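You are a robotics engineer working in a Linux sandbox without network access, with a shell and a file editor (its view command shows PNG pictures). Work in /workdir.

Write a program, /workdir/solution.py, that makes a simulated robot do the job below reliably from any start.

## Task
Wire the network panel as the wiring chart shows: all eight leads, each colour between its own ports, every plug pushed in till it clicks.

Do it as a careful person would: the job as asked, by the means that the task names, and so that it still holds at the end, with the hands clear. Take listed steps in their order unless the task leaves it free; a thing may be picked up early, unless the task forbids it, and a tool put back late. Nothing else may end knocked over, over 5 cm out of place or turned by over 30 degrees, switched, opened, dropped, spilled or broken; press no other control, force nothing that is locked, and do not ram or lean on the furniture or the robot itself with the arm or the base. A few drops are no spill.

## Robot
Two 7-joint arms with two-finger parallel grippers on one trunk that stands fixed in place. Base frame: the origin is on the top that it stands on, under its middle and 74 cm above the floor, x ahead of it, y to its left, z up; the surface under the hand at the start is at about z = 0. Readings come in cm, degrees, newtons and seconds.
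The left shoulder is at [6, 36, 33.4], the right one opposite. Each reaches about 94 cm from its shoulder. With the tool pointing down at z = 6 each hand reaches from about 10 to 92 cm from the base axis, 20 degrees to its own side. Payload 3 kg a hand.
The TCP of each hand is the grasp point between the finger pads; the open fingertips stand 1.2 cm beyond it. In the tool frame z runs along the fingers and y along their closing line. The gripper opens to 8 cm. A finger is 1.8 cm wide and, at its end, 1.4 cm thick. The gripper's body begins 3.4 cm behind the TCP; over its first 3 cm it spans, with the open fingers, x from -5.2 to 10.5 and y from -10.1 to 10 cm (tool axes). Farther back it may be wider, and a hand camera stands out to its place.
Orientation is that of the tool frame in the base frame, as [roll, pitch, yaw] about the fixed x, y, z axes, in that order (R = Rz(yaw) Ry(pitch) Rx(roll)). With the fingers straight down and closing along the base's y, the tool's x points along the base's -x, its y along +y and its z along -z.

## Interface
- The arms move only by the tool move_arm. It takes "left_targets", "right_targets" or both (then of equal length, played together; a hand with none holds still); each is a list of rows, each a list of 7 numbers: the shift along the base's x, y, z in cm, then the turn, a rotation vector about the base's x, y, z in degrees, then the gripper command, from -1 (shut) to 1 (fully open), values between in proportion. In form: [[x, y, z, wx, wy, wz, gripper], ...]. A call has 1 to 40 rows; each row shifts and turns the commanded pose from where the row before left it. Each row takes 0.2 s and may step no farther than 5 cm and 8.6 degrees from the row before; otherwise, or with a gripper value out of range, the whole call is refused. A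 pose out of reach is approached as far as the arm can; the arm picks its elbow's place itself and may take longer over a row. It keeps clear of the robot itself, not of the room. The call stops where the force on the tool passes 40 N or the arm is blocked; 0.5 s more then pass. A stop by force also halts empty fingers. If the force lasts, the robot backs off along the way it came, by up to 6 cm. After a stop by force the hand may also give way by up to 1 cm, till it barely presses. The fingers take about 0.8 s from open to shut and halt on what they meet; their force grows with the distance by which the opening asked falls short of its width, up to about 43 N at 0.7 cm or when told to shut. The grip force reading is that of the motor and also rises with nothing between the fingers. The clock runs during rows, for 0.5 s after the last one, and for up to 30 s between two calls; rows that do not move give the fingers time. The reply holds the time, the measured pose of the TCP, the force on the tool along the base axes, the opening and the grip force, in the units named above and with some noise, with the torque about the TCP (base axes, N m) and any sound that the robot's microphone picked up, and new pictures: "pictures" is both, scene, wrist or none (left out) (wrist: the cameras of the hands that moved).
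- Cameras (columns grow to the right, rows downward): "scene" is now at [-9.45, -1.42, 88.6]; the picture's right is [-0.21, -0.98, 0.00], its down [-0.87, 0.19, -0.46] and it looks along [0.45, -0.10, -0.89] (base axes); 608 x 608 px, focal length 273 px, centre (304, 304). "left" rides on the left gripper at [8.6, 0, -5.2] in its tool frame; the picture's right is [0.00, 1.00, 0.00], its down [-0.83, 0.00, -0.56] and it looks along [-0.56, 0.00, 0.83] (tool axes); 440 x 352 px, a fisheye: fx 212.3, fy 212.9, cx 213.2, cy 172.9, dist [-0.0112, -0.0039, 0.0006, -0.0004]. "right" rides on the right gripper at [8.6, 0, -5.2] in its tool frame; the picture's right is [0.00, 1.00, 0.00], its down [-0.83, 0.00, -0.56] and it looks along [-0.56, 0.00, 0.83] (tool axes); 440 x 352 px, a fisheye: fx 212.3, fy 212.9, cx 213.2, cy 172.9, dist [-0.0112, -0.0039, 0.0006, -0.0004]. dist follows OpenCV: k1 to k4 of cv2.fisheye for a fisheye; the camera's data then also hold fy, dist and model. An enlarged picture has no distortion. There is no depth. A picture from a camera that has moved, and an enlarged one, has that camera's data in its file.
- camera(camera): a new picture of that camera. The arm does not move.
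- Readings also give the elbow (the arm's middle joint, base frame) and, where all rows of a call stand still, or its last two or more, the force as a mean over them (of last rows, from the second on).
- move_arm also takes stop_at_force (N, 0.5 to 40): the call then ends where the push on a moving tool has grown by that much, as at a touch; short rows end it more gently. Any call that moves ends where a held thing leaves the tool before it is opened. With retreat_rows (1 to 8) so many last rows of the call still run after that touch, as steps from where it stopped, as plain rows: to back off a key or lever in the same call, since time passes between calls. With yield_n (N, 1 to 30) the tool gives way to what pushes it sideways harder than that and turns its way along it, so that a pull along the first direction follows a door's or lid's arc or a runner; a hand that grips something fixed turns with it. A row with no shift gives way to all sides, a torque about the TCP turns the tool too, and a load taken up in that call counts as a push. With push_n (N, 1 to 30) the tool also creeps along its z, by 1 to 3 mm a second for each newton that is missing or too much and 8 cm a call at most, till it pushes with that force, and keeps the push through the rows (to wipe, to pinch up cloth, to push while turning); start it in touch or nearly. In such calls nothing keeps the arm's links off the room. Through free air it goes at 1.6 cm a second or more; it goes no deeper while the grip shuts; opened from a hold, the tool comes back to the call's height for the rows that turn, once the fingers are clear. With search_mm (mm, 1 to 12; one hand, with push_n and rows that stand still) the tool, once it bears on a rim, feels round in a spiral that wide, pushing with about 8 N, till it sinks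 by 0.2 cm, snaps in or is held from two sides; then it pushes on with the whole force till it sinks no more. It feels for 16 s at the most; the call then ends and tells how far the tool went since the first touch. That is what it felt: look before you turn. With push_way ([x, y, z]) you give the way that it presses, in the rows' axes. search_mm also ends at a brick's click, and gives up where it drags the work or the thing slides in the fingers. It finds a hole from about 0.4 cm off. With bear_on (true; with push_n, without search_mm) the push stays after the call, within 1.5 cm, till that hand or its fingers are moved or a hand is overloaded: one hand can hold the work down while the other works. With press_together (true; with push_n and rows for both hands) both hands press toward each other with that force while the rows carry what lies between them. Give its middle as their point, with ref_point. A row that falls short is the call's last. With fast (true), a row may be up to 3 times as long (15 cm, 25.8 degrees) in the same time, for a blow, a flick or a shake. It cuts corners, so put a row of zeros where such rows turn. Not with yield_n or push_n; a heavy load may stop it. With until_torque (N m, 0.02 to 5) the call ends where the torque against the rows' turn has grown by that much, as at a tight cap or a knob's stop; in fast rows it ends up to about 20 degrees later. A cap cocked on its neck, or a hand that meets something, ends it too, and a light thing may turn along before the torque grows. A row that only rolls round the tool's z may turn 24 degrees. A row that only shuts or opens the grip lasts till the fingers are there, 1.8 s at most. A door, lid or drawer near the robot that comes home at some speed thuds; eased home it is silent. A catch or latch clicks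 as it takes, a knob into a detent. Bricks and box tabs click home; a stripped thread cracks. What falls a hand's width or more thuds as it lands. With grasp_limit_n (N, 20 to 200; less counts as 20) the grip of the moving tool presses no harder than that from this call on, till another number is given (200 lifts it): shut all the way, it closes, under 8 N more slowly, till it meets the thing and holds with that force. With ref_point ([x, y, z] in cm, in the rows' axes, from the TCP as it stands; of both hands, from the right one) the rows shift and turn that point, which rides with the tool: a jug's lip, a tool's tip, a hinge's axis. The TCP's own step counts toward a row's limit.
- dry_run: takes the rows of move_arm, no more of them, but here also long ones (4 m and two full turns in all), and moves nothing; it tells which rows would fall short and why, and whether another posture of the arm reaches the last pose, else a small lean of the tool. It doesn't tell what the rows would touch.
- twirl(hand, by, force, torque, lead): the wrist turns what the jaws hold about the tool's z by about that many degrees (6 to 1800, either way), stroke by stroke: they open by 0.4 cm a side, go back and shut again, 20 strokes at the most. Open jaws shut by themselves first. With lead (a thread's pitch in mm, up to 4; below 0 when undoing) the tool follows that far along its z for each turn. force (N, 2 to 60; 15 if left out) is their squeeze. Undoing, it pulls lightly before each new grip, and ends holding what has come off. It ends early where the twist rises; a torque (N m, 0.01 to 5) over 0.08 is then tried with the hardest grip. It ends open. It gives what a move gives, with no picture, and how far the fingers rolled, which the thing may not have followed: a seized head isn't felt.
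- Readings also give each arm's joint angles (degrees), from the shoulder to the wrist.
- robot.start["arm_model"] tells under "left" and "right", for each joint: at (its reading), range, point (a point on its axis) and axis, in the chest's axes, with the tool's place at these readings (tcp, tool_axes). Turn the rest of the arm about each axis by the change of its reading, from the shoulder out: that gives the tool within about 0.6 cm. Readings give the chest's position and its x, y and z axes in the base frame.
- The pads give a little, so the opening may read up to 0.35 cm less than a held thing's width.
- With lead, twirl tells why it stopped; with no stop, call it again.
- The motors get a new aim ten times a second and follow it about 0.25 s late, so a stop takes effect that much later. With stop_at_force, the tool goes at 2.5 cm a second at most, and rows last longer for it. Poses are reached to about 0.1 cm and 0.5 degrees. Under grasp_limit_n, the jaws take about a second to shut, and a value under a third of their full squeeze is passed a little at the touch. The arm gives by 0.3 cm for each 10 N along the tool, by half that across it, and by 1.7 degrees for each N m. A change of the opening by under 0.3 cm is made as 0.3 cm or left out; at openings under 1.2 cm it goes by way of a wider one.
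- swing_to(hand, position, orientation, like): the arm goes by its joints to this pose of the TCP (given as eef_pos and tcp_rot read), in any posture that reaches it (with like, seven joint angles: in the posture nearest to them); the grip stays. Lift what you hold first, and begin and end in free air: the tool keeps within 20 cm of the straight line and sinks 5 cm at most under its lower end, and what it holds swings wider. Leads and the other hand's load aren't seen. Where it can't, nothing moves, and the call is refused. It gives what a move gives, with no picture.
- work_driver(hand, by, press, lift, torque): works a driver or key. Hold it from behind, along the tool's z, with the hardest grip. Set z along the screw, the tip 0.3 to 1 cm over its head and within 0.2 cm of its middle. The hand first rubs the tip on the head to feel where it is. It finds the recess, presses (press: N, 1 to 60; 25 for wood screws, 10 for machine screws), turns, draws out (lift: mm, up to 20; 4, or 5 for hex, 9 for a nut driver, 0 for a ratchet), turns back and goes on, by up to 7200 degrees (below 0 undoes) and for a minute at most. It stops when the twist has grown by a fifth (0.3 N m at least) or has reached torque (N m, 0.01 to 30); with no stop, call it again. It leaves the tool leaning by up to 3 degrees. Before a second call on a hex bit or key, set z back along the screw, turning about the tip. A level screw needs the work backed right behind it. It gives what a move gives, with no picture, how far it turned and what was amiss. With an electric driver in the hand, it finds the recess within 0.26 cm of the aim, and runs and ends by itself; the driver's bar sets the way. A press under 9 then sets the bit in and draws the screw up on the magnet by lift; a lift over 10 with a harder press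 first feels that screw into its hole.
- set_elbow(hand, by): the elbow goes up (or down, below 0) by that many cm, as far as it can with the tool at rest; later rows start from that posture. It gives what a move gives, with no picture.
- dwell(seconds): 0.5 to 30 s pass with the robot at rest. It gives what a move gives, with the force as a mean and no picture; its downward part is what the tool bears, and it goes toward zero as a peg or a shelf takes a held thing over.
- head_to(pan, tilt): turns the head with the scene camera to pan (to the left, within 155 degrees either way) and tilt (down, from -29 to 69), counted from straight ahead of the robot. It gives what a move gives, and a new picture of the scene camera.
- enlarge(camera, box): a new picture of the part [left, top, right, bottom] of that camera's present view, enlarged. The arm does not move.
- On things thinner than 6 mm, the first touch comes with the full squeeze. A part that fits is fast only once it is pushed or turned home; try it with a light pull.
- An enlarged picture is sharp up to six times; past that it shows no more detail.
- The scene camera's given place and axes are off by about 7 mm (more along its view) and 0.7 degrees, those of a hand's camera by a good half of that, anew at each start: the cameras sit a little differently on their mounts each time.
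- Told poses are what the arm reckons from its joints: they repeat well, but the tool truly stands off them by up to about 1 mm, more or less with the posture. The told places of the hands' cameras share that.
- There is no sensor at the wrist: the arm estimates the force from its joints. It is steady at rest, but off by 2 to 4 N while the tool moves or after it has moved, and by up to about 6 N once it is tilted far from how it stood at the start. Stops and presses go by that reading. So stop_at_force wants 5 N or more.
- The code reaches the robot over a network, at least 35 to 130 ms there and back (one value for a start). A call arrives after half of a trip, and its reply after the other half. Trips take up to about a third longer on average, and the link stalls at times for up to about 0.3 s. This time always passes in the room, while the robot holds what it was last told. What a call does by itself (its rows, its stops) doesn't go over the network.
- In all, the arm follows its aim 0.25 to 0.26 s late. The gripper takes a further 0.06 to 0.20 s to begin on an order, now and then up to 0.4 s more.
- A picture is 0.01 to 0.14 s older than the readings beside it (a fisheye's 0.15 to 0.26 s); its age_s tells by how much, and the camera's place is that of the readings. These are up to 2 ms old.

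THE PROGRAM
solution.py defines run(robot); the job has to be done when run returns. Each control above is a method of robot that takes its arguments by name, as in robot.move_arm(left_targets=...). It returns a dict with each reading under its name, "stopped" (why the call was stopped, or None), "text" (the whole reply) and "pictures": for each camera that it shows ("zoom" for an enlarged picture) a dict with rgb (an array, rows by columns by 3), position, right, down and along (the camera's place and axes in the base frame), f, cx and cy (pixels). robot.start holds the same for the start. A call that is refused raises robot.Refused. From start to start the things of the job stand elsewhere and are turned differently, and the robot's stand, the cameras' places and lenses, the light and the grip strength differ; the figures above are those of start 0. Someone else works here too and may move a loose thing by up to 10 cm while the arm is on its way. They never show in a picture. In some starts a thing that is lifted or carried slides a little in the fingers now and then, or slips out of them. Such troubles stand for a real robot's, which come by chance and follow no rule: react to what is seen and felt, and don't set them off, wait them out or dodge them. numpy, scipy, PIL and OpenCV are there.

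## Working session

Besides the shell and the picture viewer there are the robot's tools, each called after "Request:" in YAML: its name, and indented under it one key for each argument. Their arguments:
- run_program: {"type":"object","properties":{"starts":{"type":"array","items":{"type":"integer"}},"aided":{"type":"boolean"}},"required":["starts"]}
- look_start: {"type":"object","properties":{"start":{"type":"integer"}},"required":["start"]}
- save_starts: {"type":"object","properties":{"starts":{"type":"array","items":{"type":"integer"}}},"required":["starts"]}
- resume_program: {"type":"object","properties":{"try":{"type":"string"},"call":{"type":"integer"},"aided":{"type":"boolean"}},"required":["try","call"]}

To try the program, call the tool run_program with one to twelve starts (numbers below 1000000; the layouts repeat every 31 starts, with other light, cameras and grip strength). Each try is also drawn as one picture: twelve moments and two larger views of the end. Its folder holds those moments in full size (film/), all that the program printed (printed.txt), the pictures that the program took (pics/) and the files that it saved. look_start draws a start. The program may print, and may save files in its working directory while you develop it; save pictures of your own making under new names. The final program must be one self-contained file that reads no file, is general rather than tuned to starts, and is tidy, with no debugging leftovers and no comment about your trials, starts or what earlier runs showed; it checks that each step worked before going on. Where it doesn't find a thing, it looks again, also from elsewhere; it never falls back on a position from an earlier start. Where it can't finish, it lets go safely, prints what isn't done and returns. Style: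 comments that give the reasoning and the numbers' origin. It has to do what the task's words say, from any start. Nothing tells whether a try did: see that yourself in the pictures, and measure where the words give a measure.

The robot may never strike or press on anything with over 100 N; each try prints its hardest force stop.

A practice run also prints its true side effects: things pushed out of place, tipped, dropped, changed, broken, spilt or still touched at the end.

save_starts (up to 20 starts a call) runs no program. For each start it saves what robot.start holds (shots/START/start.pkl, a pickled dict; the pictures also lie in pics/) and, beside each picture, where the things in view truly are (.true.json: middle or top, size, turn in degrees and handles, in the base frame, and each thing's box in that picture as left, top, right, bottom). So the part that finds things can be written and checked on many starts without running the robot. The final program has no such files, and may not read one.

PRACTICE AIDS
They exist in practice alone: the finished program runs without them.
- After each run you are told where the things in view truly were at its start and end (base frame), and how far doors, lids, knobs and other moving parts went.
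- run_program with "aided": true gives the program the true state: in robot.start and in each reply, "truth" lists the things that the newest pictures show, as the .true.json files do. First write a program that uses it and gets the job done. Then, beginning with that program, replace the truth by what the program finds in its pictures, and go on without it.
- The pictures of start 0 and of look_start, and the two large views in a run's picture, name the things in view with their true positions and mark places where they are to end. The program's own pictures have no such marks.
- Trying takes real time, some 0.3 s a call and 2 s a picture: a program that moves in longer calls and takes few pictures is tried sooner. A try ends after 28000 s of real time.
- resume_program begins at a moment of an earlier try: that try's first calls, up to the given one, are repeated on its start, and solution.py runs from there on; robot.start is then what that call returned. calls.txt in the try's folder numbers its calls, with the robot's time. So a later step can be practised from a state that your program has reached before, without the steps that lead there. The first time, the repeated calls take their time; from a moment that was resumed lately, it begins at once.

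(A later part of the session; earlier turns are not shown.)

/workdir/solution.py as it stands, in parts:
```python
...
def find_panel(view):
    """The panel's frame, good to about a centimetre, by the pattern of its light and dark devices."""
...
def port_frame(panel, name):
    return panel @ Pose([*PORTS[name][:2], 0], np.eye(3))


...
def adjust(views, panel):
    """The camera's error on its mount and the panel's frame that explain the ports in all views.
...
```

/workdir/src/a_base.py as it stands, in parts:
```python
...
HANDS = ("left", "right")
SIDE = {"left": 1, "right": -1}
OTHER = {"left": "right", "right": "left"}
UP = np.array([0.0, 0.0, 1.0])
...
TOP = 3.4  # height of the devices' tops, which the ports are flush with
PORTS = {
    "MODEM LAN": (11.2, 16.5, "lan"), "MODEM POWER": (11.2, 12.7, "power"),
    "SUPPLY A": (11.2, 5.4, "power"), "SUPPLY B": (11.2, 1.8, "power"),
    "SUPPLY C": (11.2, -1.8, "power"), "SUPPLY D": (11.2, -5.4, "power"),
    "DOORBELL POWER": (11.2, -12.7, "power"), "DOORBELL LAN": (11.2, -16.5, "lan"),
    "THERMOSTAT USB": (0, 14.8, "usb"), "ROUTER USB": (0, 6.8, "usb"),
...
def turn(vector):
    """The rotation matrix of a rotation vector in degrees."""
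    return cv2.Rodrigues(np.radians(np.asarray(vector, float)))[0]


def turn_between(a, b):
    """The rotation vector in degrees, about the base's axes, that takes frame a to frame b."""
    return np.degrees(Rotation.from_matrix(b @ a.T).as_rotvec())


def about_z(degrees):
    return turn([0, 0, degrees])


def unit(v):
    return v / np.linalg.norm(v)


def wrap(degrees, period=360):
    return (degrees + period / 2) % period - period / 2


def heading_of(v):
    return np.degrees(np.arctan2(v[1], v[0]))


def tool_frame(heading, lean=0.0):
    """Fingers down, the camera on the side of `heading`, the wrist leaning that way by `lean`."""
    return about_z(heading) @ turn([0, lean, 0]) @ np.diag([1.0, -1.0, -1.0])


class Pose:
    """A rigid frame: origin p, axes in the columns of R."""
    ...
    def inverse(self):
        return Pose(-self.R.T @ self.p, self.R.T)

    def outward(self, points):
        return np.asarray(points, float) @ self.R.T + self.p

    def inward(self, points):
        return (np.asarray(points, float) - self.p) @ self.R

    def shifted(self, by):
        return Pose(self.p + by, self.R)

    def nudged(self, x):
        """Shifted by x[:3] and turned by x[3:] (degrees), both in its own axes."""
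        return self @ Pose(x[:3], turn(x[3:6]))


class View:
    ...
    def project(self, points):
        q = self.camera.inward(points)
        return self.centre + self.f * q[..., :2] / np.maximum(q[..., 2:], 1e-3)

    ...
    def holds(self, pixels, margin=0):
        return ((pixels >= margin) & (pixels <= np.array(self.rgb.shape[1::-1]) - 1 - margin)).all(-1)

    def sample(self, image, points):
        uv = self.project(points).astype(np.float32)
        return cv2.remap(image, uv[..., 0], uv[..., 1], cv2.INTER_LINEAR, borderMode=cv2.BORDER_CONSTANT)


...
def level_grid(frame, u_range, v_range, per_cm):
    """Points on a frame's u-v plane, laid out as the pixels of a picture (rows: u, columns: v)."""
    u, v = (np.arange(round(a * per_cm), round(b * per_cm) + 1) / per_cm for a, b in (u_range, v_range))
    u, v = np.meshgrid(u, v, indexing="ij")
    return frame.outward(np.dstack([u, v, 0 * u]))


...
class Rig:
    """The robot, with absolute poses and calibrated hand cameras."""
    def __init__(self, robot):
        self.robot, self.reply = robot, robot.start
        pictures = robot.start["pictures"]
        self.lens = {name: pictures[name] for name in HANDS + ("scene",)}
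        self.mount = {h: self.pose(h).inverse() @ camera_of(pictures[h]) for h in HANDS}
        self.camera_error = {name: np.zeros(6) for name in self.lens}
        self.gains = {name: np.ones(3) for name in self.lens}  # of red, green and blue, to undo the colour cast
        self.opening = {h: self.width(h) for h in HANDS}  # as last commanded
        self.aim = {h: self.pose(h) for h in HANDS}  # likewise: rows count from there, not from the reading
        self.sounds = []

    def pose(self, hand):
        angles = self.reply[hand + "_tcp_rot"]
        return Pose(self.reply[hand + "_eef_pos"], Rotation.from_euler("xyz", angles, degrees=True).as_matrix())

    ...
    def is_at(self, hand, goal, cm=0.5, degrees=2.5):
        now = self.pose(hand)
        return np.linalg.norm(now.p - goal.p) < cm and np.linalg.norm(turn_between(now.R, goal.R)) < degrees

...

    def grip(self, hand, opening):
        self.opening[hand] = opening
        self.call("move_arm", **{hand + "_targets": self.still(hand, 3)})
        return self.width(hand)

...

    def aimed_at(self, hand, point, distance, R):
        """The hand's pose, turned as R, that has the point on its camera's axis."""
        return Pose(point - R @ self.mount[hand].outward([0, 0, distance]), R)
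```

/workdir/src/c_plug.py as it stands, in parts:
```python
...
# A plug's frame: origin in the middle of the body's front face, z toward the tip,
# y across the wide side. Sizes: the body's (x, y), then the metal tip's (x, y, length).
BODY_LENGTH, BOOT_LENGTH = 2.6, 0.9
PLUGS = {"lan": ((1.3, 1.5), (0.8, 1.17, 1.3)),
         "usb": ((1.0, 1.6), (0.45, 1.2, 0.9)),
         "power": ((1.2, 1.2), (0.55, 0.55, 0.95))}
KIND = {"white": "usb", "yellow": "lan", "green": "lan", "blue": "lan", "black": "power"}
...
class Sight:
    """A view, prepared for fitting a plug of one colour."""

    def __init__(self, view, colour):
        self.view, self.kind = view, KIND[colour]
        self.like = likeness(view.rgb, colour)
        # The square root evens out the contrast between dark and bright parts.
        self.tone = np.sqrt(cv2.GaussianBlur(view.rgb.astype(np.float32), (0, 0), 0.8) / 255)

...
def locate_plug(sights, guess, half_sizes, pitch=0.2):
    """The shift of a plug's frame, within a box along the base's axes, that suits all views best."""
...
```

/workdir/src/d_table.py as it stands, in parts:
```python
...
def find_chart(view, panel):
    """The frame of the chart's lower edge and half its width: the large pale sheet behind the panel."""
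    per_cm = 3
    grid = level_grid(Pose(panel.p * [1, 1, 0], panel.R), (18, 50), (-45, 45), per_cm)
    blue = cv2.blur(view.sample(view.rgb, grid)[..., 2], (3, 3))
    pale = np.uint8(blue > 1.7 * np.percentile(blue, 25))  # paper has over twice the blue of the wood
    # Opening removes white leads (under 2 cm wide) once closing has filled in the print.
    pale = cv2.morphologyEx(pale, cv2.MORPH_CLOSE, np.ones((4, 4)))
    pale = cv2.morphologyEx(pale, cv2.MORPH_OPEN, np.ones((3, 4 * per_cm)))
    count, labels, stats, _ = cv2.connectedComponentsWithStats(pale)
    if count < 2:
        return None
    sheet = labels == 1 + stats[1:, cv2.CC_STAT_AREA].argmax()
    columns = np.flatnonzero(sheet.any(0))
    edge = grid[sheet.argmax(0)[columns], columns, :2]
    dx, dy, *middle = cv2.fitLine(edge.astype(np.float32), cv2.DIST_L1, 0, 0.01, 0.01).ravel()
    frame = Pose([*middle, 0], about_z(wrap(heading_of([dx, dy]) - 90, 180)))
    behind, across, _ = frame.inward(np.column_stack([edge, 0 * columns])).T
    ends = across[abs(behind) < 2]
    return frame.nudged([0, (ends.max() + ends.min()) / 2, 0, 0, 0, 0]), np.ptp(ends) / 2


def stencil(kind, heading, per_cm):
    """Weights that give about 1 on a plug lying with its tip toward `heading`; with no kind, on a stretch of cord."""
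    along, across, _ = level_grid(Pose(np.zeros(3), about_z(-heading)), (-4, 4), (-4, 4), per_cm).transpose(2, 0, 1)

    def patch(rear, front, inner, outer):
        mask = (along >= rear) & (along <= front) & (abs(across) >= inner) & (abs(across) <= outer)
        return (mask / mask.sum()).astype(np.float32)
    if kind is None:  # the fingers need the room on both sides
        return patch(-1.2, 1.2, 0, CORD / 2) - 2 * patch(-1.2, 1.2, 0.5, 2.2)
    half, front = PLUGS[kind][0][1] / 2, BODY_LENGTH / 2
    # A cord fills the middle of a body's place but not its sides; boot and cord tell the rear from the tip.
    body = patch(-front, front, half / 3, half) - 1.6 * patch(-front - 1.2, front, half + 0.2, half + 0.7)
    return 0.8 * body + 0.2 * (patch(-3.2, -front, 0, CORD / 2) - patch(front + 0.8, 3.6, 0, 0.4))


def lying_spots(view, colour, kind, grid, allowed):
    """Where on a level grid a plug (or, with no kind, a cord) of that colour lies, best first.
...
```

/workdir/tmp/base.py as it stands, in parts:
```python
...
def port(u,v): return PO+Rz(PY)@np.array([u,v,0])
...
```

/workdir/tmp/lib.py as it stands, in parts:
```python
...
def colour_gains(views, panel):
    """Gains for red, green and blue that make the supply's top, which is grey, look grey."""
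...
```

```bash
cd /workdir
python - <<'EOF'
def sub(f,a,b):
    s=open(f).read(); assert s.count(a)==1,(f,a,s.count(a)); open(f,'w').write(s.replace(a,b))
s=open('src/d_table.py').read()
a=s.index('    columns = np.flatnonzero'); b=s.index('def stencil')
s=s[:a]+'''    columns = np.flatnonzero(sheet.any(0))
    edge = grid[sheet.argmax(0)[columns], columns]
    left, right = (np.median(part, axis=0) for part in np.array_split(edge, 4)[2:0:-1])
    frame = Pose(left, about_z(heading_of(left - right) - 90))
    behind, across, _ = frame.inward(edge).T
    ends = across[abs(behind) < 2]
    # A wooden lip hides the sheet's foot, which lies 1 cm before the edge that shows.
    return frame.nudged([-1.0, (ends.max() + ends.min()) / 2, 0, 0, 0, 0]), np.ptp(ends) / 2


'''+s[b:]
s=s.replace("The frame of the chart's lower edge and half its width","The frame of the chart's foot and half its width").replace('(18, 50), (-45, 45)','(17, 50), (-45, 45)')
open('src/d_table.py','w').write(s)
sub('src/c_plug.py','''         "usb": ((1.0''','''         "lan across": ((1.5, 1.3), (1.17, 0.8, 1.3)),  # the same plug, held by its broad faces
         "usb": ((1.0''')
sub('src/c_plug.py','''    def __init__(self, view, colour):
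        self.view, self.kind = view, KIND[colour]''','''    def __init__(self, view, colour, kind):
        self.view, self.kind = view, kind''')
sub('src/c_plug.py','y across the wide side.','y between the faces that are gripped.')
sub('src/a_base.py','''    def aimed_at(self''','''    def heard(self, sound):
        return any(sound in line for line in self.sounds)

    def aimed_at(self''')
EOF
cat > src/e_job.py <<'EOF'


# ---------------------------------------------------------------- the hand's shape, and how it holds a plug

# The chart, in the order of work. At a front port the hand's camera comes down on
# the rear port behind it, so each front port is filled before the one behind.
CHART = [("white", "THERMOSTAT USB", "ROUTER USB"), ("green", "ROUTER LAN 2", "LOCK HUB LAN"),
         ("yellow", "MODEM LAN", "ROUTER WAN"), ("blue", "ROUTER LAN 1", "DOORBELL LAN"),
         ("black", "SUPPLY B", "ROUTER POWER"), ("black", "SUPPLY C", "LOCK HUB POWER"),
         ("black", "SUPPLY A", "MODEM POWER"), ("black", "SUPPLY D", "DOORBELL POWER")]

# Points on the hand behind its fingers, in the tool frame: the body's edges, the camera, the block opposite.
HAND_POINTS = np.array(
    [(sign * x, y, z) for x, z in ((1.3, -3.4), (2, -4.5), (2.9, -10.5)) for sign in (1, -1) for y in range(-10, 11)]
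    + [(x, y, z) for x, z in ((9.15, -4.85), (7.3, -6.1), (10.8, -6.8), (-5.2, -4.4)) for y in (-1.2, 0, 1.2)])

# A plug's frame in the tool frame. At 33 degrees to the fingers the cord misses the palm and the
# camera stays 1 cm above the panel; 2.05 cm behind the front face the fingertips stay 0.5 cm above it.
GRIP = Pose(np.zeros(3), turn([0, 33, 0])) @ Pose([-0.25, 0, 2.05], np.eye(3))
PARK = {h: Pose([42, 52 * SIDE[h], 32], tool_frame(90 * SIDE[h])) for h in HANDS}  # out of the scene camera's way
TRAVEL = 30  # above this height the fingers clear the chart, whose top is at 26.5


def backed(pose, distance):
    return pose.shifted(-distance * pose.R[:, 2])


def raised(pose, height):
    return pose.shifted(max(height - pose.p[2], 0) * UP)


def halfway(hand, a, b):
    """A pose between two others that leads the wrist round the way its last joint allows."""
    s = SIDE[hand]
    headings = [s * (wrap(s * heading_of(np.cross(UP, pose.R[:, 1])) - 45) + 45) for pose in (a, b)]
    return Pose((a.p + b.p) / 2, tool_frame(np.mean(headings)))


def gripped_width(kind):
    return PLUGS[kind][0][1] - 0.08  # the pads give a little


class Trouble(Exception):
    """A step did not work; what to do next follows from what the hands still hold."""


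class Hold:
    """A plug in a hand: its kind, its frame in the tool frame (None as picked off the table), the fingers' opening."""

    def __init__(self, kind, grip, width):
        self.kind, self.grip, self.width = kind, grip, width
        self.fit_to_plug = grip is not None


# ---------------------------------------------------------------- the job

class Wiring:
    """Wires one lead after the other.

    A plug lying on the table can only be gripped from above, which is of no use for plugging
    it in. So one hand lifts the lead, the other takes the plug that then hangs down, and the
    first lets go and takes its own plug as that hangs in turn. Each then plugs in its end."""

    def __init__(self, robot):
        self.rig = Rig(robot)
        self.panel = {}  # the panel's frame as each hand measures it
        self.holds, self.seated = {}, set()

    def go(self, paths, step=4.5):
        if not self.rig.move(paths, step):
            raise Trouble(self.rig.reply["stopped"] or "a hand fell short of its aim")

    def park(self, hands):
        """Backs empty hands off whatever they were at and takes them out of the way."""
        rig, paths = self.rig, {}
        for hand in hands:
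            if not rig.is_at(hand, PARK[hand]):
                clear = backed(rig.pose(hand), 9 if rig.pose(hand).p[2] < TRAVEL else 0)
                above = raised(clear, TRAVEL)
                paths[hand] = [clear, above, halfway(hand, above, PARK[hand]), PARK[hand]]
        if paths:
            rig.move(paths)
        for hand in hands:
            rig.restore_posture(hand, PARK[hand])

    # ------------------------------------------------------------ getting to know the place

    def survey(self):
        """Finds panel and chart, and calibrates the three cameras on the panel's ports."""
        rig = self.rig
        self.park(HANDS)
        for _ in range(3):
            scene = rig.look("scene", [35, 0, 0], 55)
            rough = find_panel(scene)
            if rough is not None and all(self.calibrate(hand, rough) for hand in HANDS):
                break
        else:
            raise Trouble("the panel was not found")
        panel = self.panel["left"]
        rig.gains["scene"] = rig.gains["scene"] * colour_gains([scene], rough)
        scene.camera = panel @ rough.inverse() @ scene.camera
        error = scene.told.inverse() @ scene.camera
        rig.camera_error["scene"] = np.append(error.p, turn_between(np.eye(3), error.R))
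        self.table = panel.p[2] - TOP
        found = find_chart(scene, panel)
        if found is None:
            raise Trouble("the chart was not found")
        self.chart, self.chart_half_width = found
        # Leads change hands left of the panel, where one that falls lands on the table. The
        # right arm reaches up to y = 29 there, and the hands' bodies stand out 10 cm toward the chart.
        y = min(panel.p[1] + 30, 29)
        self.stage = np.array([min(44, self.chart.outward([-3, self.chart_half_width, 0])[0]), y, 0])

    def calibrate(self, hand, rough):
        rig, s, views = self.rig, SIDE[hand], []
        # Headings and leans far apart tell the camera's error from the panel's place.
        for heading, lean, u, v, distance in [(150, -15, 8, 0, 25), (90, -5, 6, 8, 22), (0, 15, 6, 9, 21),
                                              (0, -22, 6, 0, 26), (0, 15, 6, -9, 21)]:
            point = rough.outward([u, s * v, 0])
            rig.move({hand: [rig.aimed_at(hand, point, distance, rough.R @ tool_frame(s * heading, lean))]})
            views.append(rig.look(hand, point, 13))
        self.park([hand])
        error, panel, agreeing = adjust(views, rough)
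        if agreeing < 25:  # the five views show about 55
            return False
        rig.camera_error[hand], self.panel[hand] = error, panel
        rig.gains[hand] = rig.gains[hand] * colour_gains(views, panel)
        return True

    def ground(self, points, margin):
        """The height of the table, panel, plugged-in plugs or chart under these points, or within `margin` of them."""
        u, v, _ = np.moveaxis(self.panel["left"].inward(points), -1, 0)
        height = np.where((abs(u - 4.5) < 10 + margin) & (abs(v) < 19 + margin), TOP, 0)
        for name in self.seated:
            near = np.hypot(u - PORTS[name][0], v - PORTS[name][1]) < 0.75 + margin
            height = np.where(near, TOP + BODY_LENGTH + BOOT_LENGTH, height)
        behind, across, _ = np.moveaxis(self.chart.inward(points), -1, 0)
        slope = np.tan(np.radians(60))  # the chart's
        return np.maximum(height, np.where(abs(across) < self.chart_half_width + margin, (behind + margin) * slope, 0))

    def is_clear(self, tool, margin):
        points = tool.outward(HAND_POINTS)
        return (points[:, 2] > self.ground(points, margin) + 0.3).all()

    # ------------------------------------------------------------ picking a lead off the table

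    def spots(self, view, kind, middle, half, per_cm):
        """Plugs of the lead's colour (with no kind: stretches of its cord) on the free table around a point."""
        frame = Pose([*middle[:2], self.table + (0.6 if kind else 0.25)], np.eye(3))
        grid = level_grid(frame, (-half, half), (-half, half), per_cm)
        # A place counts where neither it nor the line of sight to it meets the panel or the chart.
        toward = (view.camera.p - grid) / (view.camera.p[2] - grid[..., 2:])
        free = np.all([self.ground(grid + height * toward, 0.5) <= height for height in (0, 2.5, 6, 12, 24)], axis=0)
        return lying_spots(view, self.colour, kind, grid, free & view.holds(view.project(grid), 8))

    def way_to(self, spot, kind):
        """A hand that can grip from above at this spot, and its pose there; or None."""
        # On a plug the fingertips stay 0.45 cm over the table, above any cord that lies beside it.
        tool = Pose([*spot.p[:2], self.table + (1.65 if kind else 1.25)], tool_frame(heading_of(spot.R[:, 0])))
        if any(np.linalg.norm(spot.p - place) < 1.5 for place in self.failed) or not self.is_clear(tool, 1.0):
            return None
        for hand in sorted(HANDS, key=lambda h: -SIDE[h] * (spot.p[1] - self.panel[h].p[1])):
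            above = raised(tool, TRAVEL)
            if self.rig.reaches({hand: [halfway(hand, self.rig.aim[hand], above), above, tool]}):
                return hand, tool
        return None

    def grip_lying(self, hand, tool, kind):
        """Looks again from close by, where a lead that was moved meanwhile is missed, and grips."""
        rig = self.rig
        self.failed.append(tool.p * [1, 1, 0.3])  # until it has worked
        rig.opening[hand] = 2.7 if kind else 1.8
        above = raised(tool, TRAVEL)
        self.go({hand: [halfway(hand, rig.aim[hand], above), above, raised(tool, 10)]})
        view = rig.look(hand, tool.p - UP, 6)
        found = [(score - 0.03 * np.linalg.norm(spot.p - tool.p), spot)
                 for score, spot in self.spots(view, kind, tool.p, 5, 10) if score > 0.5]
        if not found:
            raise Trouble("it does not lie where it seemed to")
        spot = max(found, key=lambda f: f[0])[1]
        was = heading_of(np.cross(UP, tool.R[:, 1]))
        heading = was + wrap(heading_of(spot.R[:, 0]) - was, 360 if kind else 180)
        closer = Pose([*spot.p[:2], tool.p[2]], tool_frame(heading))
        if abs(heading - was) > 60 or not self.is_clear(closer, 0.5):
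            raise Trouble("there is no room to grip it")
        self.go({hand: [raised(closer, 9), raised(closer, 4.2)]})
        rig.move({hand: [closer]}, step=1.5, stop_at_force=10)
        if rig.pose(hand).p[2] > closer.p[2] + 0.45:
            raise Trouble("the fingers came down on something")
        return rig.grip(hand, 0)

    def pick(self):
        """Grips a plug of the lead. Where none can be gripped, lays the lead out anew by its cord."""
        rig, kind = self.rig, KIND[self.colour]
        self.park(HANDS)
        middles = [self.panel["left"].outward([0, 31 * side, -TOP]) * [0, 1, 1] + [42, 0, 0] for side in (1, -1)]
        views = [(rig.look("scene", middle, 34), middle) for middle in middles]
        plugs = [found for view, middle in views for found in self.spots(view, kind, middle, 32, 6)]
        least = max([0.5] + [0.8 * score for score, _ in plugs])
        plugs = sorted((spot for score, spot in plugs if score >= least), key=lambda spot: -spot.p[0])
        for spot in plugs:
            way = self.way_to(spot, kind)
            if way:
                width = self.grip_lying(*way, kind)
                held = min((k for k in PLUGS if k.startswith(kind)), key=lambda k: abs(gripped_width(k) - width))
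                if abs(gripped_width(held) - width) > 0.2:
                    raise Trouble(f"the fingers closed to {width} cm")
                self.holds[way[0]] = Hold(held, None, width)
                self.failed.clear()
                return

        def merit(found):  # a clear stretch close to a plug is surest to belong to the loose lead
            return found[0] - 0.03 * min([15] + [abs(np.linalg.norm(found[1].p - plug.p) - 7) for plug in plugs])
        cords = [found for view, middle in views for found in self.spots(view, None, middle, 32, 6)]
        for _, spot in sorted(cords, key=merit, reverse=True)[:12]:
            for either_way in (spot, spot.nudged([0, 0, 0, 0, 0, 180])):
                way = self.way_to(either_way, None)
                if way:
                    width = self.grip_lying(*way, None)
                    if not 0.15 < width < 0.65:
                        raise Trouble(f"the fingers closed to {width} cm")
                    return self.lay_out(way[0])
        self.failed.clear()
        raise Trouble("no part of the lead lies where it can be gripped")

    def lay_out(self, hand):
        """Lays the held lead down beside the panel, drawing it toward the robot so that its plugs point away."""
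        rig = self.rig
        self.layings += 1
        y = self.panel[hand].p[1] + SIDE[hand] * (35 + 5 * (self.layings % 3))
        start, end = (Pose([x, y, z], tool_frame(0)) for x, z in ((60, TRAVEL), (38, self.table + 3)))
        lifted = raised(rig.pose(hand), TRAVEL + 6)
        self.go({hand: [lifted, halfway(hand, lifted, start), start]})
        self.go({hand: [end]}, step=2.5)
        self.holds.pop(hand, None)
        rig.grip(hand, 3)
        self.failed.clear()

    # ------------------------------------------------------------ changing hands

    def staged(self, hand, outward, height, lean, turned=0):
        """A pose at the stage, that far out on the hand's own side, with its camera facing outward."""
        heading = 90 * SIDE[hand] + turned
        return Pose(self.stage + about_z(heading) @ [outward, 0, height], tool_frame(heading, lean))

    def dangling(self, hand, turned):
        """The pose from which the lead's free plug hangs over the stage, its front face 13 cm up."""
        if self.holds[hand].grip is None:
            return self.staged(hand, 6.5, 37, 15, turned)
        return self.staged(hand, 5.5, 34, -15, turned)

    def see_hanging(self, hand, kind):
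        """The hanging plug's frame from two views, and the side (along its y) to which the cord first bends."""
        rig, s, sights = self.rig, SIDE[hand], []
        expected = Pose(self.stage + 13 * UP, tool_frame(90 * s))
        for swing, lean, distance, radius in ((18, 5, 27, 8), (-18, 15, 24, 7)):  # any closer, the hand meets the cord
            self.go({hand: [rig.aimed_at(hand, expected.p + 2 * UP, distance, tool_frame(90 * s + swing, lean))]})
            sights.append(Sight(rig.look(hand, expected.p + 2 * UP, radius), self.colour, kind))
        located, score = locate_plug(sights, expected, (5, 5, 4))
        fits = [fit_plug(sights, located.nudged([0, 0, 0, 0, 0, twist]), [1, 1, 1, 15, 15, 30])
                for twist in ((0,) if kind == "power" else (0, -35, 35, -70, 70))]
        plug, quality = max(fits, key=lambda fit: fit[1])
        if score < 0.4 or quality < 0.3:
            raise Trouble("no plug was seen hanging")
        z = plug.R[:, 2]
        y = unit(np.cross(z, expected.R[:, 0]))
        if kind != "power":  # a round plug has no twist; a flat one is the same after half a turn
            y = plug.R[:, 1] * np.sign(plug.R[:, 1] @ y)
        plug = Pose(plug.p, np.column_stack([np.cross(y, z), y, z]))

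        def on_cord(side, x):  # the cords keep their waves: about 1.1 cm to one side, 3 cm above the boot
            above = np.arange(4.6, 6.3, 0.2)
            points = plug.outward(np.column_stack([x + 0 * above, side * 1.15 * np.sin((above - 3.6) * 0.58), -above]))
            return np.min([sight.view.sample(sight.like, points[None]) for sight in sights], axis=0).mean()
        return plug, max((1, -1), key=lambda side: max(on_cord(side, x) for x in (-0.6, -0.3, 0, 0.3)))

    def take_hanging(self, hand):
        """Lets the other hand dangle the lead over the stage, and grips the plug that hangs down."""
        rig, holder, kind = self.rig, OTHER[hand], self.seats[hand][0]
        # The hanging plug faces the same way as the held one; for its other faces the holder makes a quarter turn.
        turned = 0 if self.holds[holder].kind == kind else -90 * SIDE[holder]
        rig.opening[hand] = 8
        now, goal = rig.pose(holder), self.dangling(holder, turned)
        if np.linalg.norm(now.p - goal.p) > 12:
            # Drawn back as it rises, the lead peels off the table instead of dragging across the others.
            lifted = raised(now, 42).shifted(-8 * np.cross(UP, now.R[:, 1]) * (self.holds[holder].grip is None))
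            self.go({holder: [raised(now, 8), lifted]})
            ready = self.staged(hand, 17, 32, 0)
            self.go({holder: [halfway(holder, lifted, raised(goal, 42)), goal],
                     hand: [halfway(hand, rig.aim[hand], ready), ready]})
        for _ in range(3):
            if not rig.is_at(holder, goal):
                self.go({holder: [goal], hand: [self.staged(hand, 15, 28, 5)]})
            plug, side = self.see_hanging(hand, kind)
            twist = wrap(heading_of(plug.R[:, 0]) - 90 * SIDE[hand], 180)
            if abs(twist) < 30:
                break
            turned = wrap(turned - twist + 30 * SIDE[holder], 180) - 30 * SIDE[holder]
            goal = self.dangling(holder, turned)
        # The block behind the fingers would push the cord, and with it the plug, ahead of it. Rolled by
        # 16 degrees and coming in 2.2 cm to one side, it passes beside the cord; the pads then right the plug.
        pivot = Pose([0, 0, -1.75], np.eye(3))
        tool = plug @ pivot.nudged([0, 0, 0, -16 * side, 0, 0]) @ pivot.inverse() @ GRIP.inverse()
        aside = tool.shifted(-2.2 * side * plug.R[:, 1])
        self.go({hand: [aside.shifted(5 * plug.R[:, 0])]})
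        self.go({hand: [aside, tool, tool]}, step=1.7)
        width = self.shut_on_plug(hand)
        if abs(width - gripped_width(kind)) > 0.12:
            rig.grip(hand, 8)
            self.go({hand: [aside, aside.shifted(6 * plug.R[:, 0]), self.staged(hand, 15, 28, 5)]}, step=3)
            raise Trouble(f"the fingers closed to {width} cm")
        self.holds[hand] = Hold(kind, GRIP, width)
        self.go({hand: [self.staged(hand, 4.5, 21, 25), self.staged(hand, 7, 26, 20)],
                 holder: [self.staged(holder, 8, 30, 10, turned / 2), self.staged(holder, 7, 26, 20)]})

    def shut_on_plug(self, hand):
        return self.rig.grip(hand, 0)

    def hand_over(self, hand):
        """Leaves the lead to the other hand, letting go where the plug has hardly any way to fall."""
        holder = OTHER[hand]
        self.go({hand: [raised(self.rig.pose(hand), 24), self.staged(hand, 7, 26, 20), self.staged(hand, 5, 18, 15)],
                 holder: [raised(self.rig.pose(holder), 24), self.staged(holder, 7, 26, 20),
                          self.staged(holder, 5.5, 34, -15)]})
        del self.holds[hand]
        self.rig.grip(hand, 8)
        self.go({hand: [self.staged(hand, 13, 22, 15)]})

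    # ------------------------------------------------------------ plugging in

    def choose_seat(self, hand, port):
        """How the hand is to hold its plug, and the plug's frame when home. Close to the chart the hand turns outward."""
        kind, s = PORTS[port][2], SIDE[hand]
        ways = {"usb": [(kind, 0)], "lan": [(kind, 0), ("lan across", 90 * s)], "power": [(kind, 0), (kind, 55 * s)]}
        seats = [(k, port_frame(self.panel[hand], port) @ Pose(np.zeros(3), tool_frame(heading)))
                 for k, heading in ways[kind][:2 if PORTS[port][0] else 1]]
        return next((seat for seat in seats if self.is_clear(seat[1] @ GRIP.inverse(), 1.0)), seats[-1])

    def over_port(self, hand, height, tilt=0):
        """The hand's pose that has its plug's tip that high over the port, tilted about the tip."""
        kind, seat = self.seats[hand]
        tip = Pose([0, 0, PLUGS[kind][1][2]], np.eye(3))
        return seat.nudged([0, 0, -height, 0, tilt, 0]) @ tip.inverse() @ self.holds[hand].grip.inverse()

    def depth(self, hand):
        return self.over_port(hand, 0).p[2] - self.rig.pose(hand).p[2]

    def carry_to_port(self, hand):
        """Takes the hand over its port. The other, with the lead's other end, waits 15 cm off on its own side."""
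        rig, other, panel = self.rig, OTHER[hand], self.panel[hand]
        hover = self.over_port(hand, 4)
        for u, v, heading in ((0, 15, 90), (6, 14.5, 90), (0, 16, 45), (6, 15, 45)):
            wait = Pose(hover.p + panel.R @ [u, v * SIDE[other], 3], panel.R @ tool_frame(heading * SIDE[other], 20))
            high = Pose(hover.p + 13 * UP, tool_frame(90 * SIDE[hand], 20))
            paths = {hand: [high, hover.shifted(7 * UP), hover], other: [wait.shifted(10 * UP), wait.shifted(5 * UP), wait]}
            if rig.reaches(paths):
                break
        self.go(paths)

    def check_grip(self, hand):
        """Measures how the plug sits in the fingers, where it may have slid."""
        hold, tool = self.holds[hand], self.rig.pose(hand)
        plug = tool @ hold.grip
        sight = Sight(self.rig.look(hand, plug.outward([0, 0, -1.1]), 3.2), self.colour, hold.kind)
        # The pads leave it free to slide and turn in their own plane only.
        fits = [fit_plug([sight], plug.nudged([0, 0, slid, 0, 0, 0]), [0.15, 0.04, 0.5, 0.3, 1.0, 0.3])
                for slid in (0, -0.6, 0.6)]
        plug, quality = max(fits, key=lambda fit: fit[1])
        if quality > 0.25:
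            seen = tool.inverse() @ plug
            hold.grip = Pose(seen.p * [1, 0, 1], turn([0, turn_between(np.eye(3), seen.R)[1], 0]))
        # The fingertips and the camera have to stay above the panel till the plug is home.
        lowest = hold.grip.inward([(-0.9, 0, 1.2), (0.9, 0, 1.2), (9.15, 0, -4.85)])[:, 2].max()
        if lowest > -0.1:
            hold.fit_to_plug = False
            raise Trouble("the plug sits too deep in the fingers")

    def plug_in(self, hand):
        rig = self.rig
        self.check_grip(hand)
        length = PLUGS[self.holds[hand].kind][1][2]
        # A plug jams when it leans by over 2 degrees, and its lean in the fingers is what the camera sees least well.
        for tilt in (0, 3, -3, 6, -6):
            self.go({hand: [self.over_port(hand, 1.2, tilt), self.over_port(hand, 0.25, tilt)]}, step=1.5)
            rig.sounds.clear()
            rig.press(hand, -UP, 20, 8, yield_n=3)  # yielding, the tip follows the port's chamfer
            if not rig.heard("snap") and self.depth(hand) < 0.4:
                rig.press(hand, -UP, 20, 4, search_mm=4)
            if not rig.heard("snap") and self.depth(hand) > 0.2:
                rig.press(hand, -UP, 28, 8, yield_n=3)
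            if rig.heard("snap") and self.depth(hand) > length - 0.4:
                self.seated.add(self.ports[hand])
                return self.let_go(hand)
            self.go({hand: [rig.pose(hand).shifted((max(self.depth(hand), 0) + 1.2) * UP)]}, step=1)
        self.holds[hand].fit_to_plug = False
        raise Trouble(f"the plug did not click into {self.ports[hand]}")

    def let_go(self, hand):
        self.rig.grip(hand, self.holds.pop(hand).width + 0.7)  # the next plug may stand 3.4 cm away
        self.park([hand])

    def unplug(self, hand):
        """Takes the plugged-in end out again, so that the lead can hang and its other end be gripped anew."""
        rig, (kind, seat) = self.rig, self.seats[hand]
        tool = seat @ GRIP.inverse()
        self.park(HANDS)
        rig.opening[hand] = gripped_width(kind) + 0.9
        above = raised(backed(tool, 9), TRAVEL)
        self.go({hand: [halfway(hand, PARK[hand], above), above, backed(tool, 9), backed(tool, 3)]})
        self.go({hand: [tool]}, step=1)
        width = rig.grip(hand, 0)
        self.seated.discard(self.ports[hand])
        if abs(width - gripped_width(kind)) > 0.2:
            raise Trouble(f"there is no plug in {self.ports[hand]}")
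        self.holds[hand] = Hold(kind, GRIP, width)
        self.go({hand: [tool.shifted(3 * UP)]}, step=0.7)

    # ------------------------------------------------------------ one lead, and all

    def next_step(self):
        to_plug = [hand for hand in HANDS if self.ports[hand] not in self.seated]
        unfit = [hand for hand, hold in self.holds.items() if not hold.fit_to_plug]
        if len(to_plug) == 1:
            hand = to_plug[0]
            if hand in unfit:
                self.let_go(hand)
            elif hand in self.holds:
                self.go({hand: [self.over_port(hand, 4)]}, step=3)
                self.plug_in(hand)
            else:
                self.unplug(OTHER[hand])
        elif len(self.holds) == 2 and unfit:
            self.hand_over(unfit[0])
        elif len(self.holds) == 2:
            # Front ports come first, and of two in a row the outer: there the arm has least room to wait.
            hand = min(HANDS, key=lambda h: (PORTS[self.ports[h]][0], -abs(PORTS[self.ports[h]][1])))
            self.carry_to_port(hand)
            self.plug_in(hand)
        elif self.holds:
            self.take_hanging(OTHER[next(iter(self.holds))])
        else:
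            self.pick()

    def recover(self):
        """After trouble: forgets plugs that have slipped out, and clears away the hands that hold none."""
        rig = self.rig
        self.holds = {h: hold for h, hold in self.holds.items() if abs(rig.width(h) - hold.width) < 0.3}
        empty = [hand for hand in HANDS if hand not in self.holds]
        for hand in empty:
            if rig.opening[hand] == 0:
                rig.grip(hand, rig.width(hand) + 1.3)
        self.park(empty)

    def wire(self, colour, *ports):
        self.colour, self.failed, self.layings = colour, [], 0
        self.ports = dict(zip(HANDS, sorted(ports, key=lambda name: -PORTS[name][1])))
        self.seats = {hand: self.choose_seat(hand, self.ports[hand]) for hand in HANDS}
        for _ in range(24):
            if self.seated.issuperset(ports):
                return
            try:
                self.next_step()
            except Trouble as trouble:
                print(f"{colour} lead: {trouble}")
                self.recover()
        raise Trouble(f"the {colour} lead could not be plugged in")


def run(robot):
    job = Wiring(robot)
    try:
        job.survey()
        for lead in CHART:
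            job.wire(*lead)
    except Trouble as trouble:
        print(trouble)
    missing = [name for name in PORTS if name not in job.seated]
    print("not plugged in: " + ", ".join(missing) if missing else "all eight leads are plugged in")
EOF
python - <<'EOF'
def sub(f,a,b):
    s=open(f).read(); assert s.count(a)==1,(f,a,s.count(a)); open(f,'w').write(s.replace(a,b))
sub('/workdir/src/a_base.py','''    def grip(self''','''    def restore_posture(self, hand, pose):
        """Brings the arm to this pose with its joints as they first stood there; the elbows drift with use."""
        joints = np.array(self.reply[hand + "_joint angles"])
        if self.is_at(hand, pose) and abs(joints - self.posture.setdefault(hand, joints)).max() < 20:
            return
        like = {"like": [float(a) for a in self.posture[hand]]} if hand in self.posture else {}
        angles = Rotation.from_matrix(pose.R).as_euler("xyz", degrees=True)
        try:
            self.call("swing_to", hand=hand, position=pose.p.tolist(), orientation=angles.tolist(), **like)
        except self.robot.Refused:
            return
        self.aim[hand] = pose if self.is_at(hand, pose) else self.pose(hand)

    def grip(self''')
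sub('/workdir/src/a_base.py','''        self.sounds = []
''','''        self.posture, self.sounds = {}, []
''')
EOF
cat > src/x9.py <<'EOF'


# ======== development only
import pickle, time, traceback, sys
LOG = []
def flat(o):
    if isinstance(o, (View, Pose)): return {'_': type(o).__name__, **{k: flat(v) for k, v in o.__dict__.items()}}
    if isinstance(o, dict): return {k: flat(v) for k, v in o.items()}
    if isinstance(o, (list, tuple)): return [flat(v) for v in o]
    return o
def dgrip(g):
    t = g.inward([0,0,0]); return f"a{np.degrees(np.arctan2(g.R[0,2], g.R[2,2])):.1f} tcp{t.round(2)}"
def descr(p):
    z=p.R[:,2]; return f"{p.p.round(1)} ax{np.degrees(z[:2]).round(0)} hd{heading_of(p.R[:,0]):.0f}"
JOB = []
def P(*a): print(f"[{JOB[0].rig.reply['clock']:.0f}s c{JOB[0].rig.n}]", *a)
_call = Rig.call
def call(self, control, **a):
    self.n = getattr(self, 'n', 0) + 1; t = time.time(); r = _call(self, control, **a)
    self.spent = getattr(self, 'spent', {}); self.spent[control] = round(self.spent.get(control, 0) + time.time() - t)
    if control == 'swing_to': P('swing', a['hand'])
    for l in r['text'].splitlines():
        if l.startswith('heard') and 'snap' not in l: P(l)
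    if r['stopped'] and 'sank' not in r['stopped']: P('STOP', r['stopped'][:110])
    return r
Rig.call = call
_reaches = Rig.reaches
def reaches(self, paths):
    self.n += 1; ok = _reaches(self, paths)
    if not ok: P('no reach', {h: p[-1].p.round(0).tolist() for h, p in paths.items()})
    return ok
Rig.reaches = reaches
_move = Rig.move
def move(self, paths, *a, **k):
    ok = _move(self, paths, *a, **k)
    if not ok:
        for h, p in paths.items(): P('short', h, p[-1].p.round(1), (self.pose(h).p - p[-1].p).round(1), turn_between(p[-1].R, self.pose(h).R).round(0), self.reply[h+'_joint angles'])
    return ok
Rig.move = move
_look = Rig.look
def look(self, name, point, radius):
    v = _look(self, name, point, radius); j = JOB[0]
    LOG.append(dict(tag=sys._getframe(1).f_code.co_name, name=name, view=v, point=np.array(point), n=self.n, colour=getattr(j, 'colour', None),
                    tool=self.pose(name) if name != 'scene' else None, truth=self.reply.get('truth'), fits=[]))
    return v
Rig.look = look
_fit = fit_plug
def fit_plug(sights, guess, *a, **k):
    r = _fit(sights, guess, *a, **k); LOG[-1]['fits'].append((sights[0].kind, guess, *r)); return r
_press = Rig.press
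def press(self, hand, way, force, rows, **o):
    _press(self, hand, way, force, rows, **o); j = JOB[0]
    e = j.seats[hand][1].inverse() @ self.pose(hand) @ j.holds[hand].grip
    P('   press', force, 'search' if 'search_mm' in o else '', 'off', e.p[:2].round(2), 'depth', round(j.depth(hand), 2), turn_between(np.eye(3), e.R).round(1), 'SNAP' if self.heard('snap') else '')
Rig.press = press
def wrapm(name, after):
    f = getattr(Wiring, name)
    def g(self, *a, **k):
        r = f(self, *a, **k); after(self, r, *a); return r
    setattr(Wiring, name, g)
wrapm('calibrate', lambda s, r, h, _: P('calib', h, r, s.rig.camera_error[h].round(2), s.panel[h].p.round(2) if r else '', s.rig.gains[h].round(2), s.rig.reply[h+'_joint angles']))
wrapm('survey', lambda s, r: P('chart', s.panel['left'].inward(s.chart.p).round(1), round(heading_of(s.panel['left'].R[:,0]),1), round(heading_of(s.chart.R[:,0]),1), round(s.chart_half_width,1), 'stage', s.stage.round(1)))
wrapm('choose_seat', lambda s, r, h, p: P('==', p, h, r[0], round(heading_of(r[1].R[:,0]))))
def sp(s, r, v, kind, *a): LOG[-1].setdefault('spots', []).append((kind, r))
wrapm('spots', sp)
wrapm('grip_lying', lambda s, r, h, t, k: P(' gripped', h, k, s.rig.pose(h).p.round(1), 'moved', (s.rig.pose(h).p - t.p).round(1), r, [round(a, 2) for a, _ in LOG[-1]['spots'][0][1][:3]]))
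wrapm('see_hanging', lambda s, r, h, k: P(' hang', h, descr(r[0].shifted(-s.stage)), 'side', r[1], [round(f[3], 2) for f in LOG[-1]['fits']]))
wrapm('check_grip', lambda s, r, h: P('  grip', h, dgrip(s.holds[h].grip), [round(f[3], 2) for f in LOG[-1]['fits']]))
wrapm('lay_out', lambda s, r, h: P(' laid out'))
wrapm('unplug', lambda s, r, h: P(' unplugged'))
def shut(self, hand):
    rig = self.rig; T = rig.pose(hand); kind = self.seats[hand][0]; q = max(LOG[-1]['fits'], key=lambda f: f[3])[2]
    if EXTRA:
        v = rig.look(hand, (T @ GRIP).outward([0,0,-1.1]), 4); g, ql = fit_plug([Sight(v, self.colour, kind)], q, [.5,.5,.5,10,10,15], (.8,.4,.25,.15,.08,.05))
        P('  before: moved', (T.R @ GRIP.R).T.dot(g.p - q.p).round(2), round(ql, 2))
    return rig.grip(hand, 0)
Wiring.shut_on_plug = shut
def done(s, r, *a):
    if EXTRA: s.rig.look('scene', s.panel['left'].outward([5, 0, 2]), 24)
wrapm('wire', done)
_init = Wiring.__init__
def init(self, robot): JOB.append(self); _init(self, robot); self.rig.n = 0
Wiring.__init__ = init
EXTRA = True
_run = run
def run(robot):
    t = time.time()
    try: _run(robot)
    except Exception: traceback.print_exc(file=sys.stdout)
    finally:
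        j = JOB[0]; P('wall', round(time.time() - t), j.rig.spent)
        j.rig.look('scene', j.panel['left'].outward([5, 0, 2]), 24)
        st = {k: v for k, v in j.__dict__.items() if k in ('panel', 'chart', 'chart_half_width', 'stage', 'table')}
        st.update(camera_error=j.rig.camera_error, gains=j.rig.gains, posture=j.rig.posture)
        pickle.dump(flat(dict(log=LOG, state=st)), open('log.pkl', 'wb'))
EOF
cat > mk <<'EOF'
#!/bin/sh
cd /workdir
if [ "$1" = final ]; then cat src/[a-w]_*.py > solution.py; else cat src/[a-w]_*.py src/x9.py $@ > solution.py; fi
python -m pyflakes solution.py 2>/dev/null; python -c "import ast;ast.parse(open('solution.py').read())"
EOF
chmod +x mk
cat > src/x5.py <<'EOF'
CHART = CHART[:3]
_survey = Wiring.survey
def survey(self):
    _survey(self); rig = self.rig; p0 = rig.pose('left').p
    rig.call('move_arm', left_targets=[[0,1.5,4.5,0,0,0,1]]*14); P('far', (rig.pose('left').p-p0).round(1), rig.reply['text'][:300]); rig.call('move_arm', left_targets=[[0,-1.5,-4.5,0,0,0,1]]*8); P('back', (rig.pose('left').p-p0).round(1))
    rig.aim['left'] = rig.pose('left'); self.park(['left'])
Wiring.survey = survey
EOF
./mk src/x5.py; cd tmp; sed -i 's/print(v.rgb.shape,v.f,end=. .);//' t8.py; python t8.py | cut -c1-40
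```

```text
-1 [23.6  2. ] -0.3 21.3  wh[0.92, 0.91,
1 [ 22.1 -10.4] 2.9 21.1  wh[0.72, 0.72,
3 [22.5 -2.8] 2.9 21.2  wh[0.78, 0.77, 0
7 [22.  -1.7] -1.1 21.4  wh[0.76, 0.67, 
8 [24.2  2.1] 1.7 21.5  wh[0.67, 0.6, 0.
12 [30.7  3.9] -1.5 21.3  wh[0.83, 0.72,
13 [22.6 -2.5] 0.9 21.3  wh[0.78, 0.76, 
14 [25.   1.2] -0.8 21.7  wh[0.82, 0.76,
16 [ 22.2 -10.8] 2.6 21.3  wh[0.81, 0.71
```

```bash
cd /workdir && sed -i 's/CHART\[:3\]/CHART[:4]/' src/x5.py && ./mk src/x5.py
```

```text
(no output)
```

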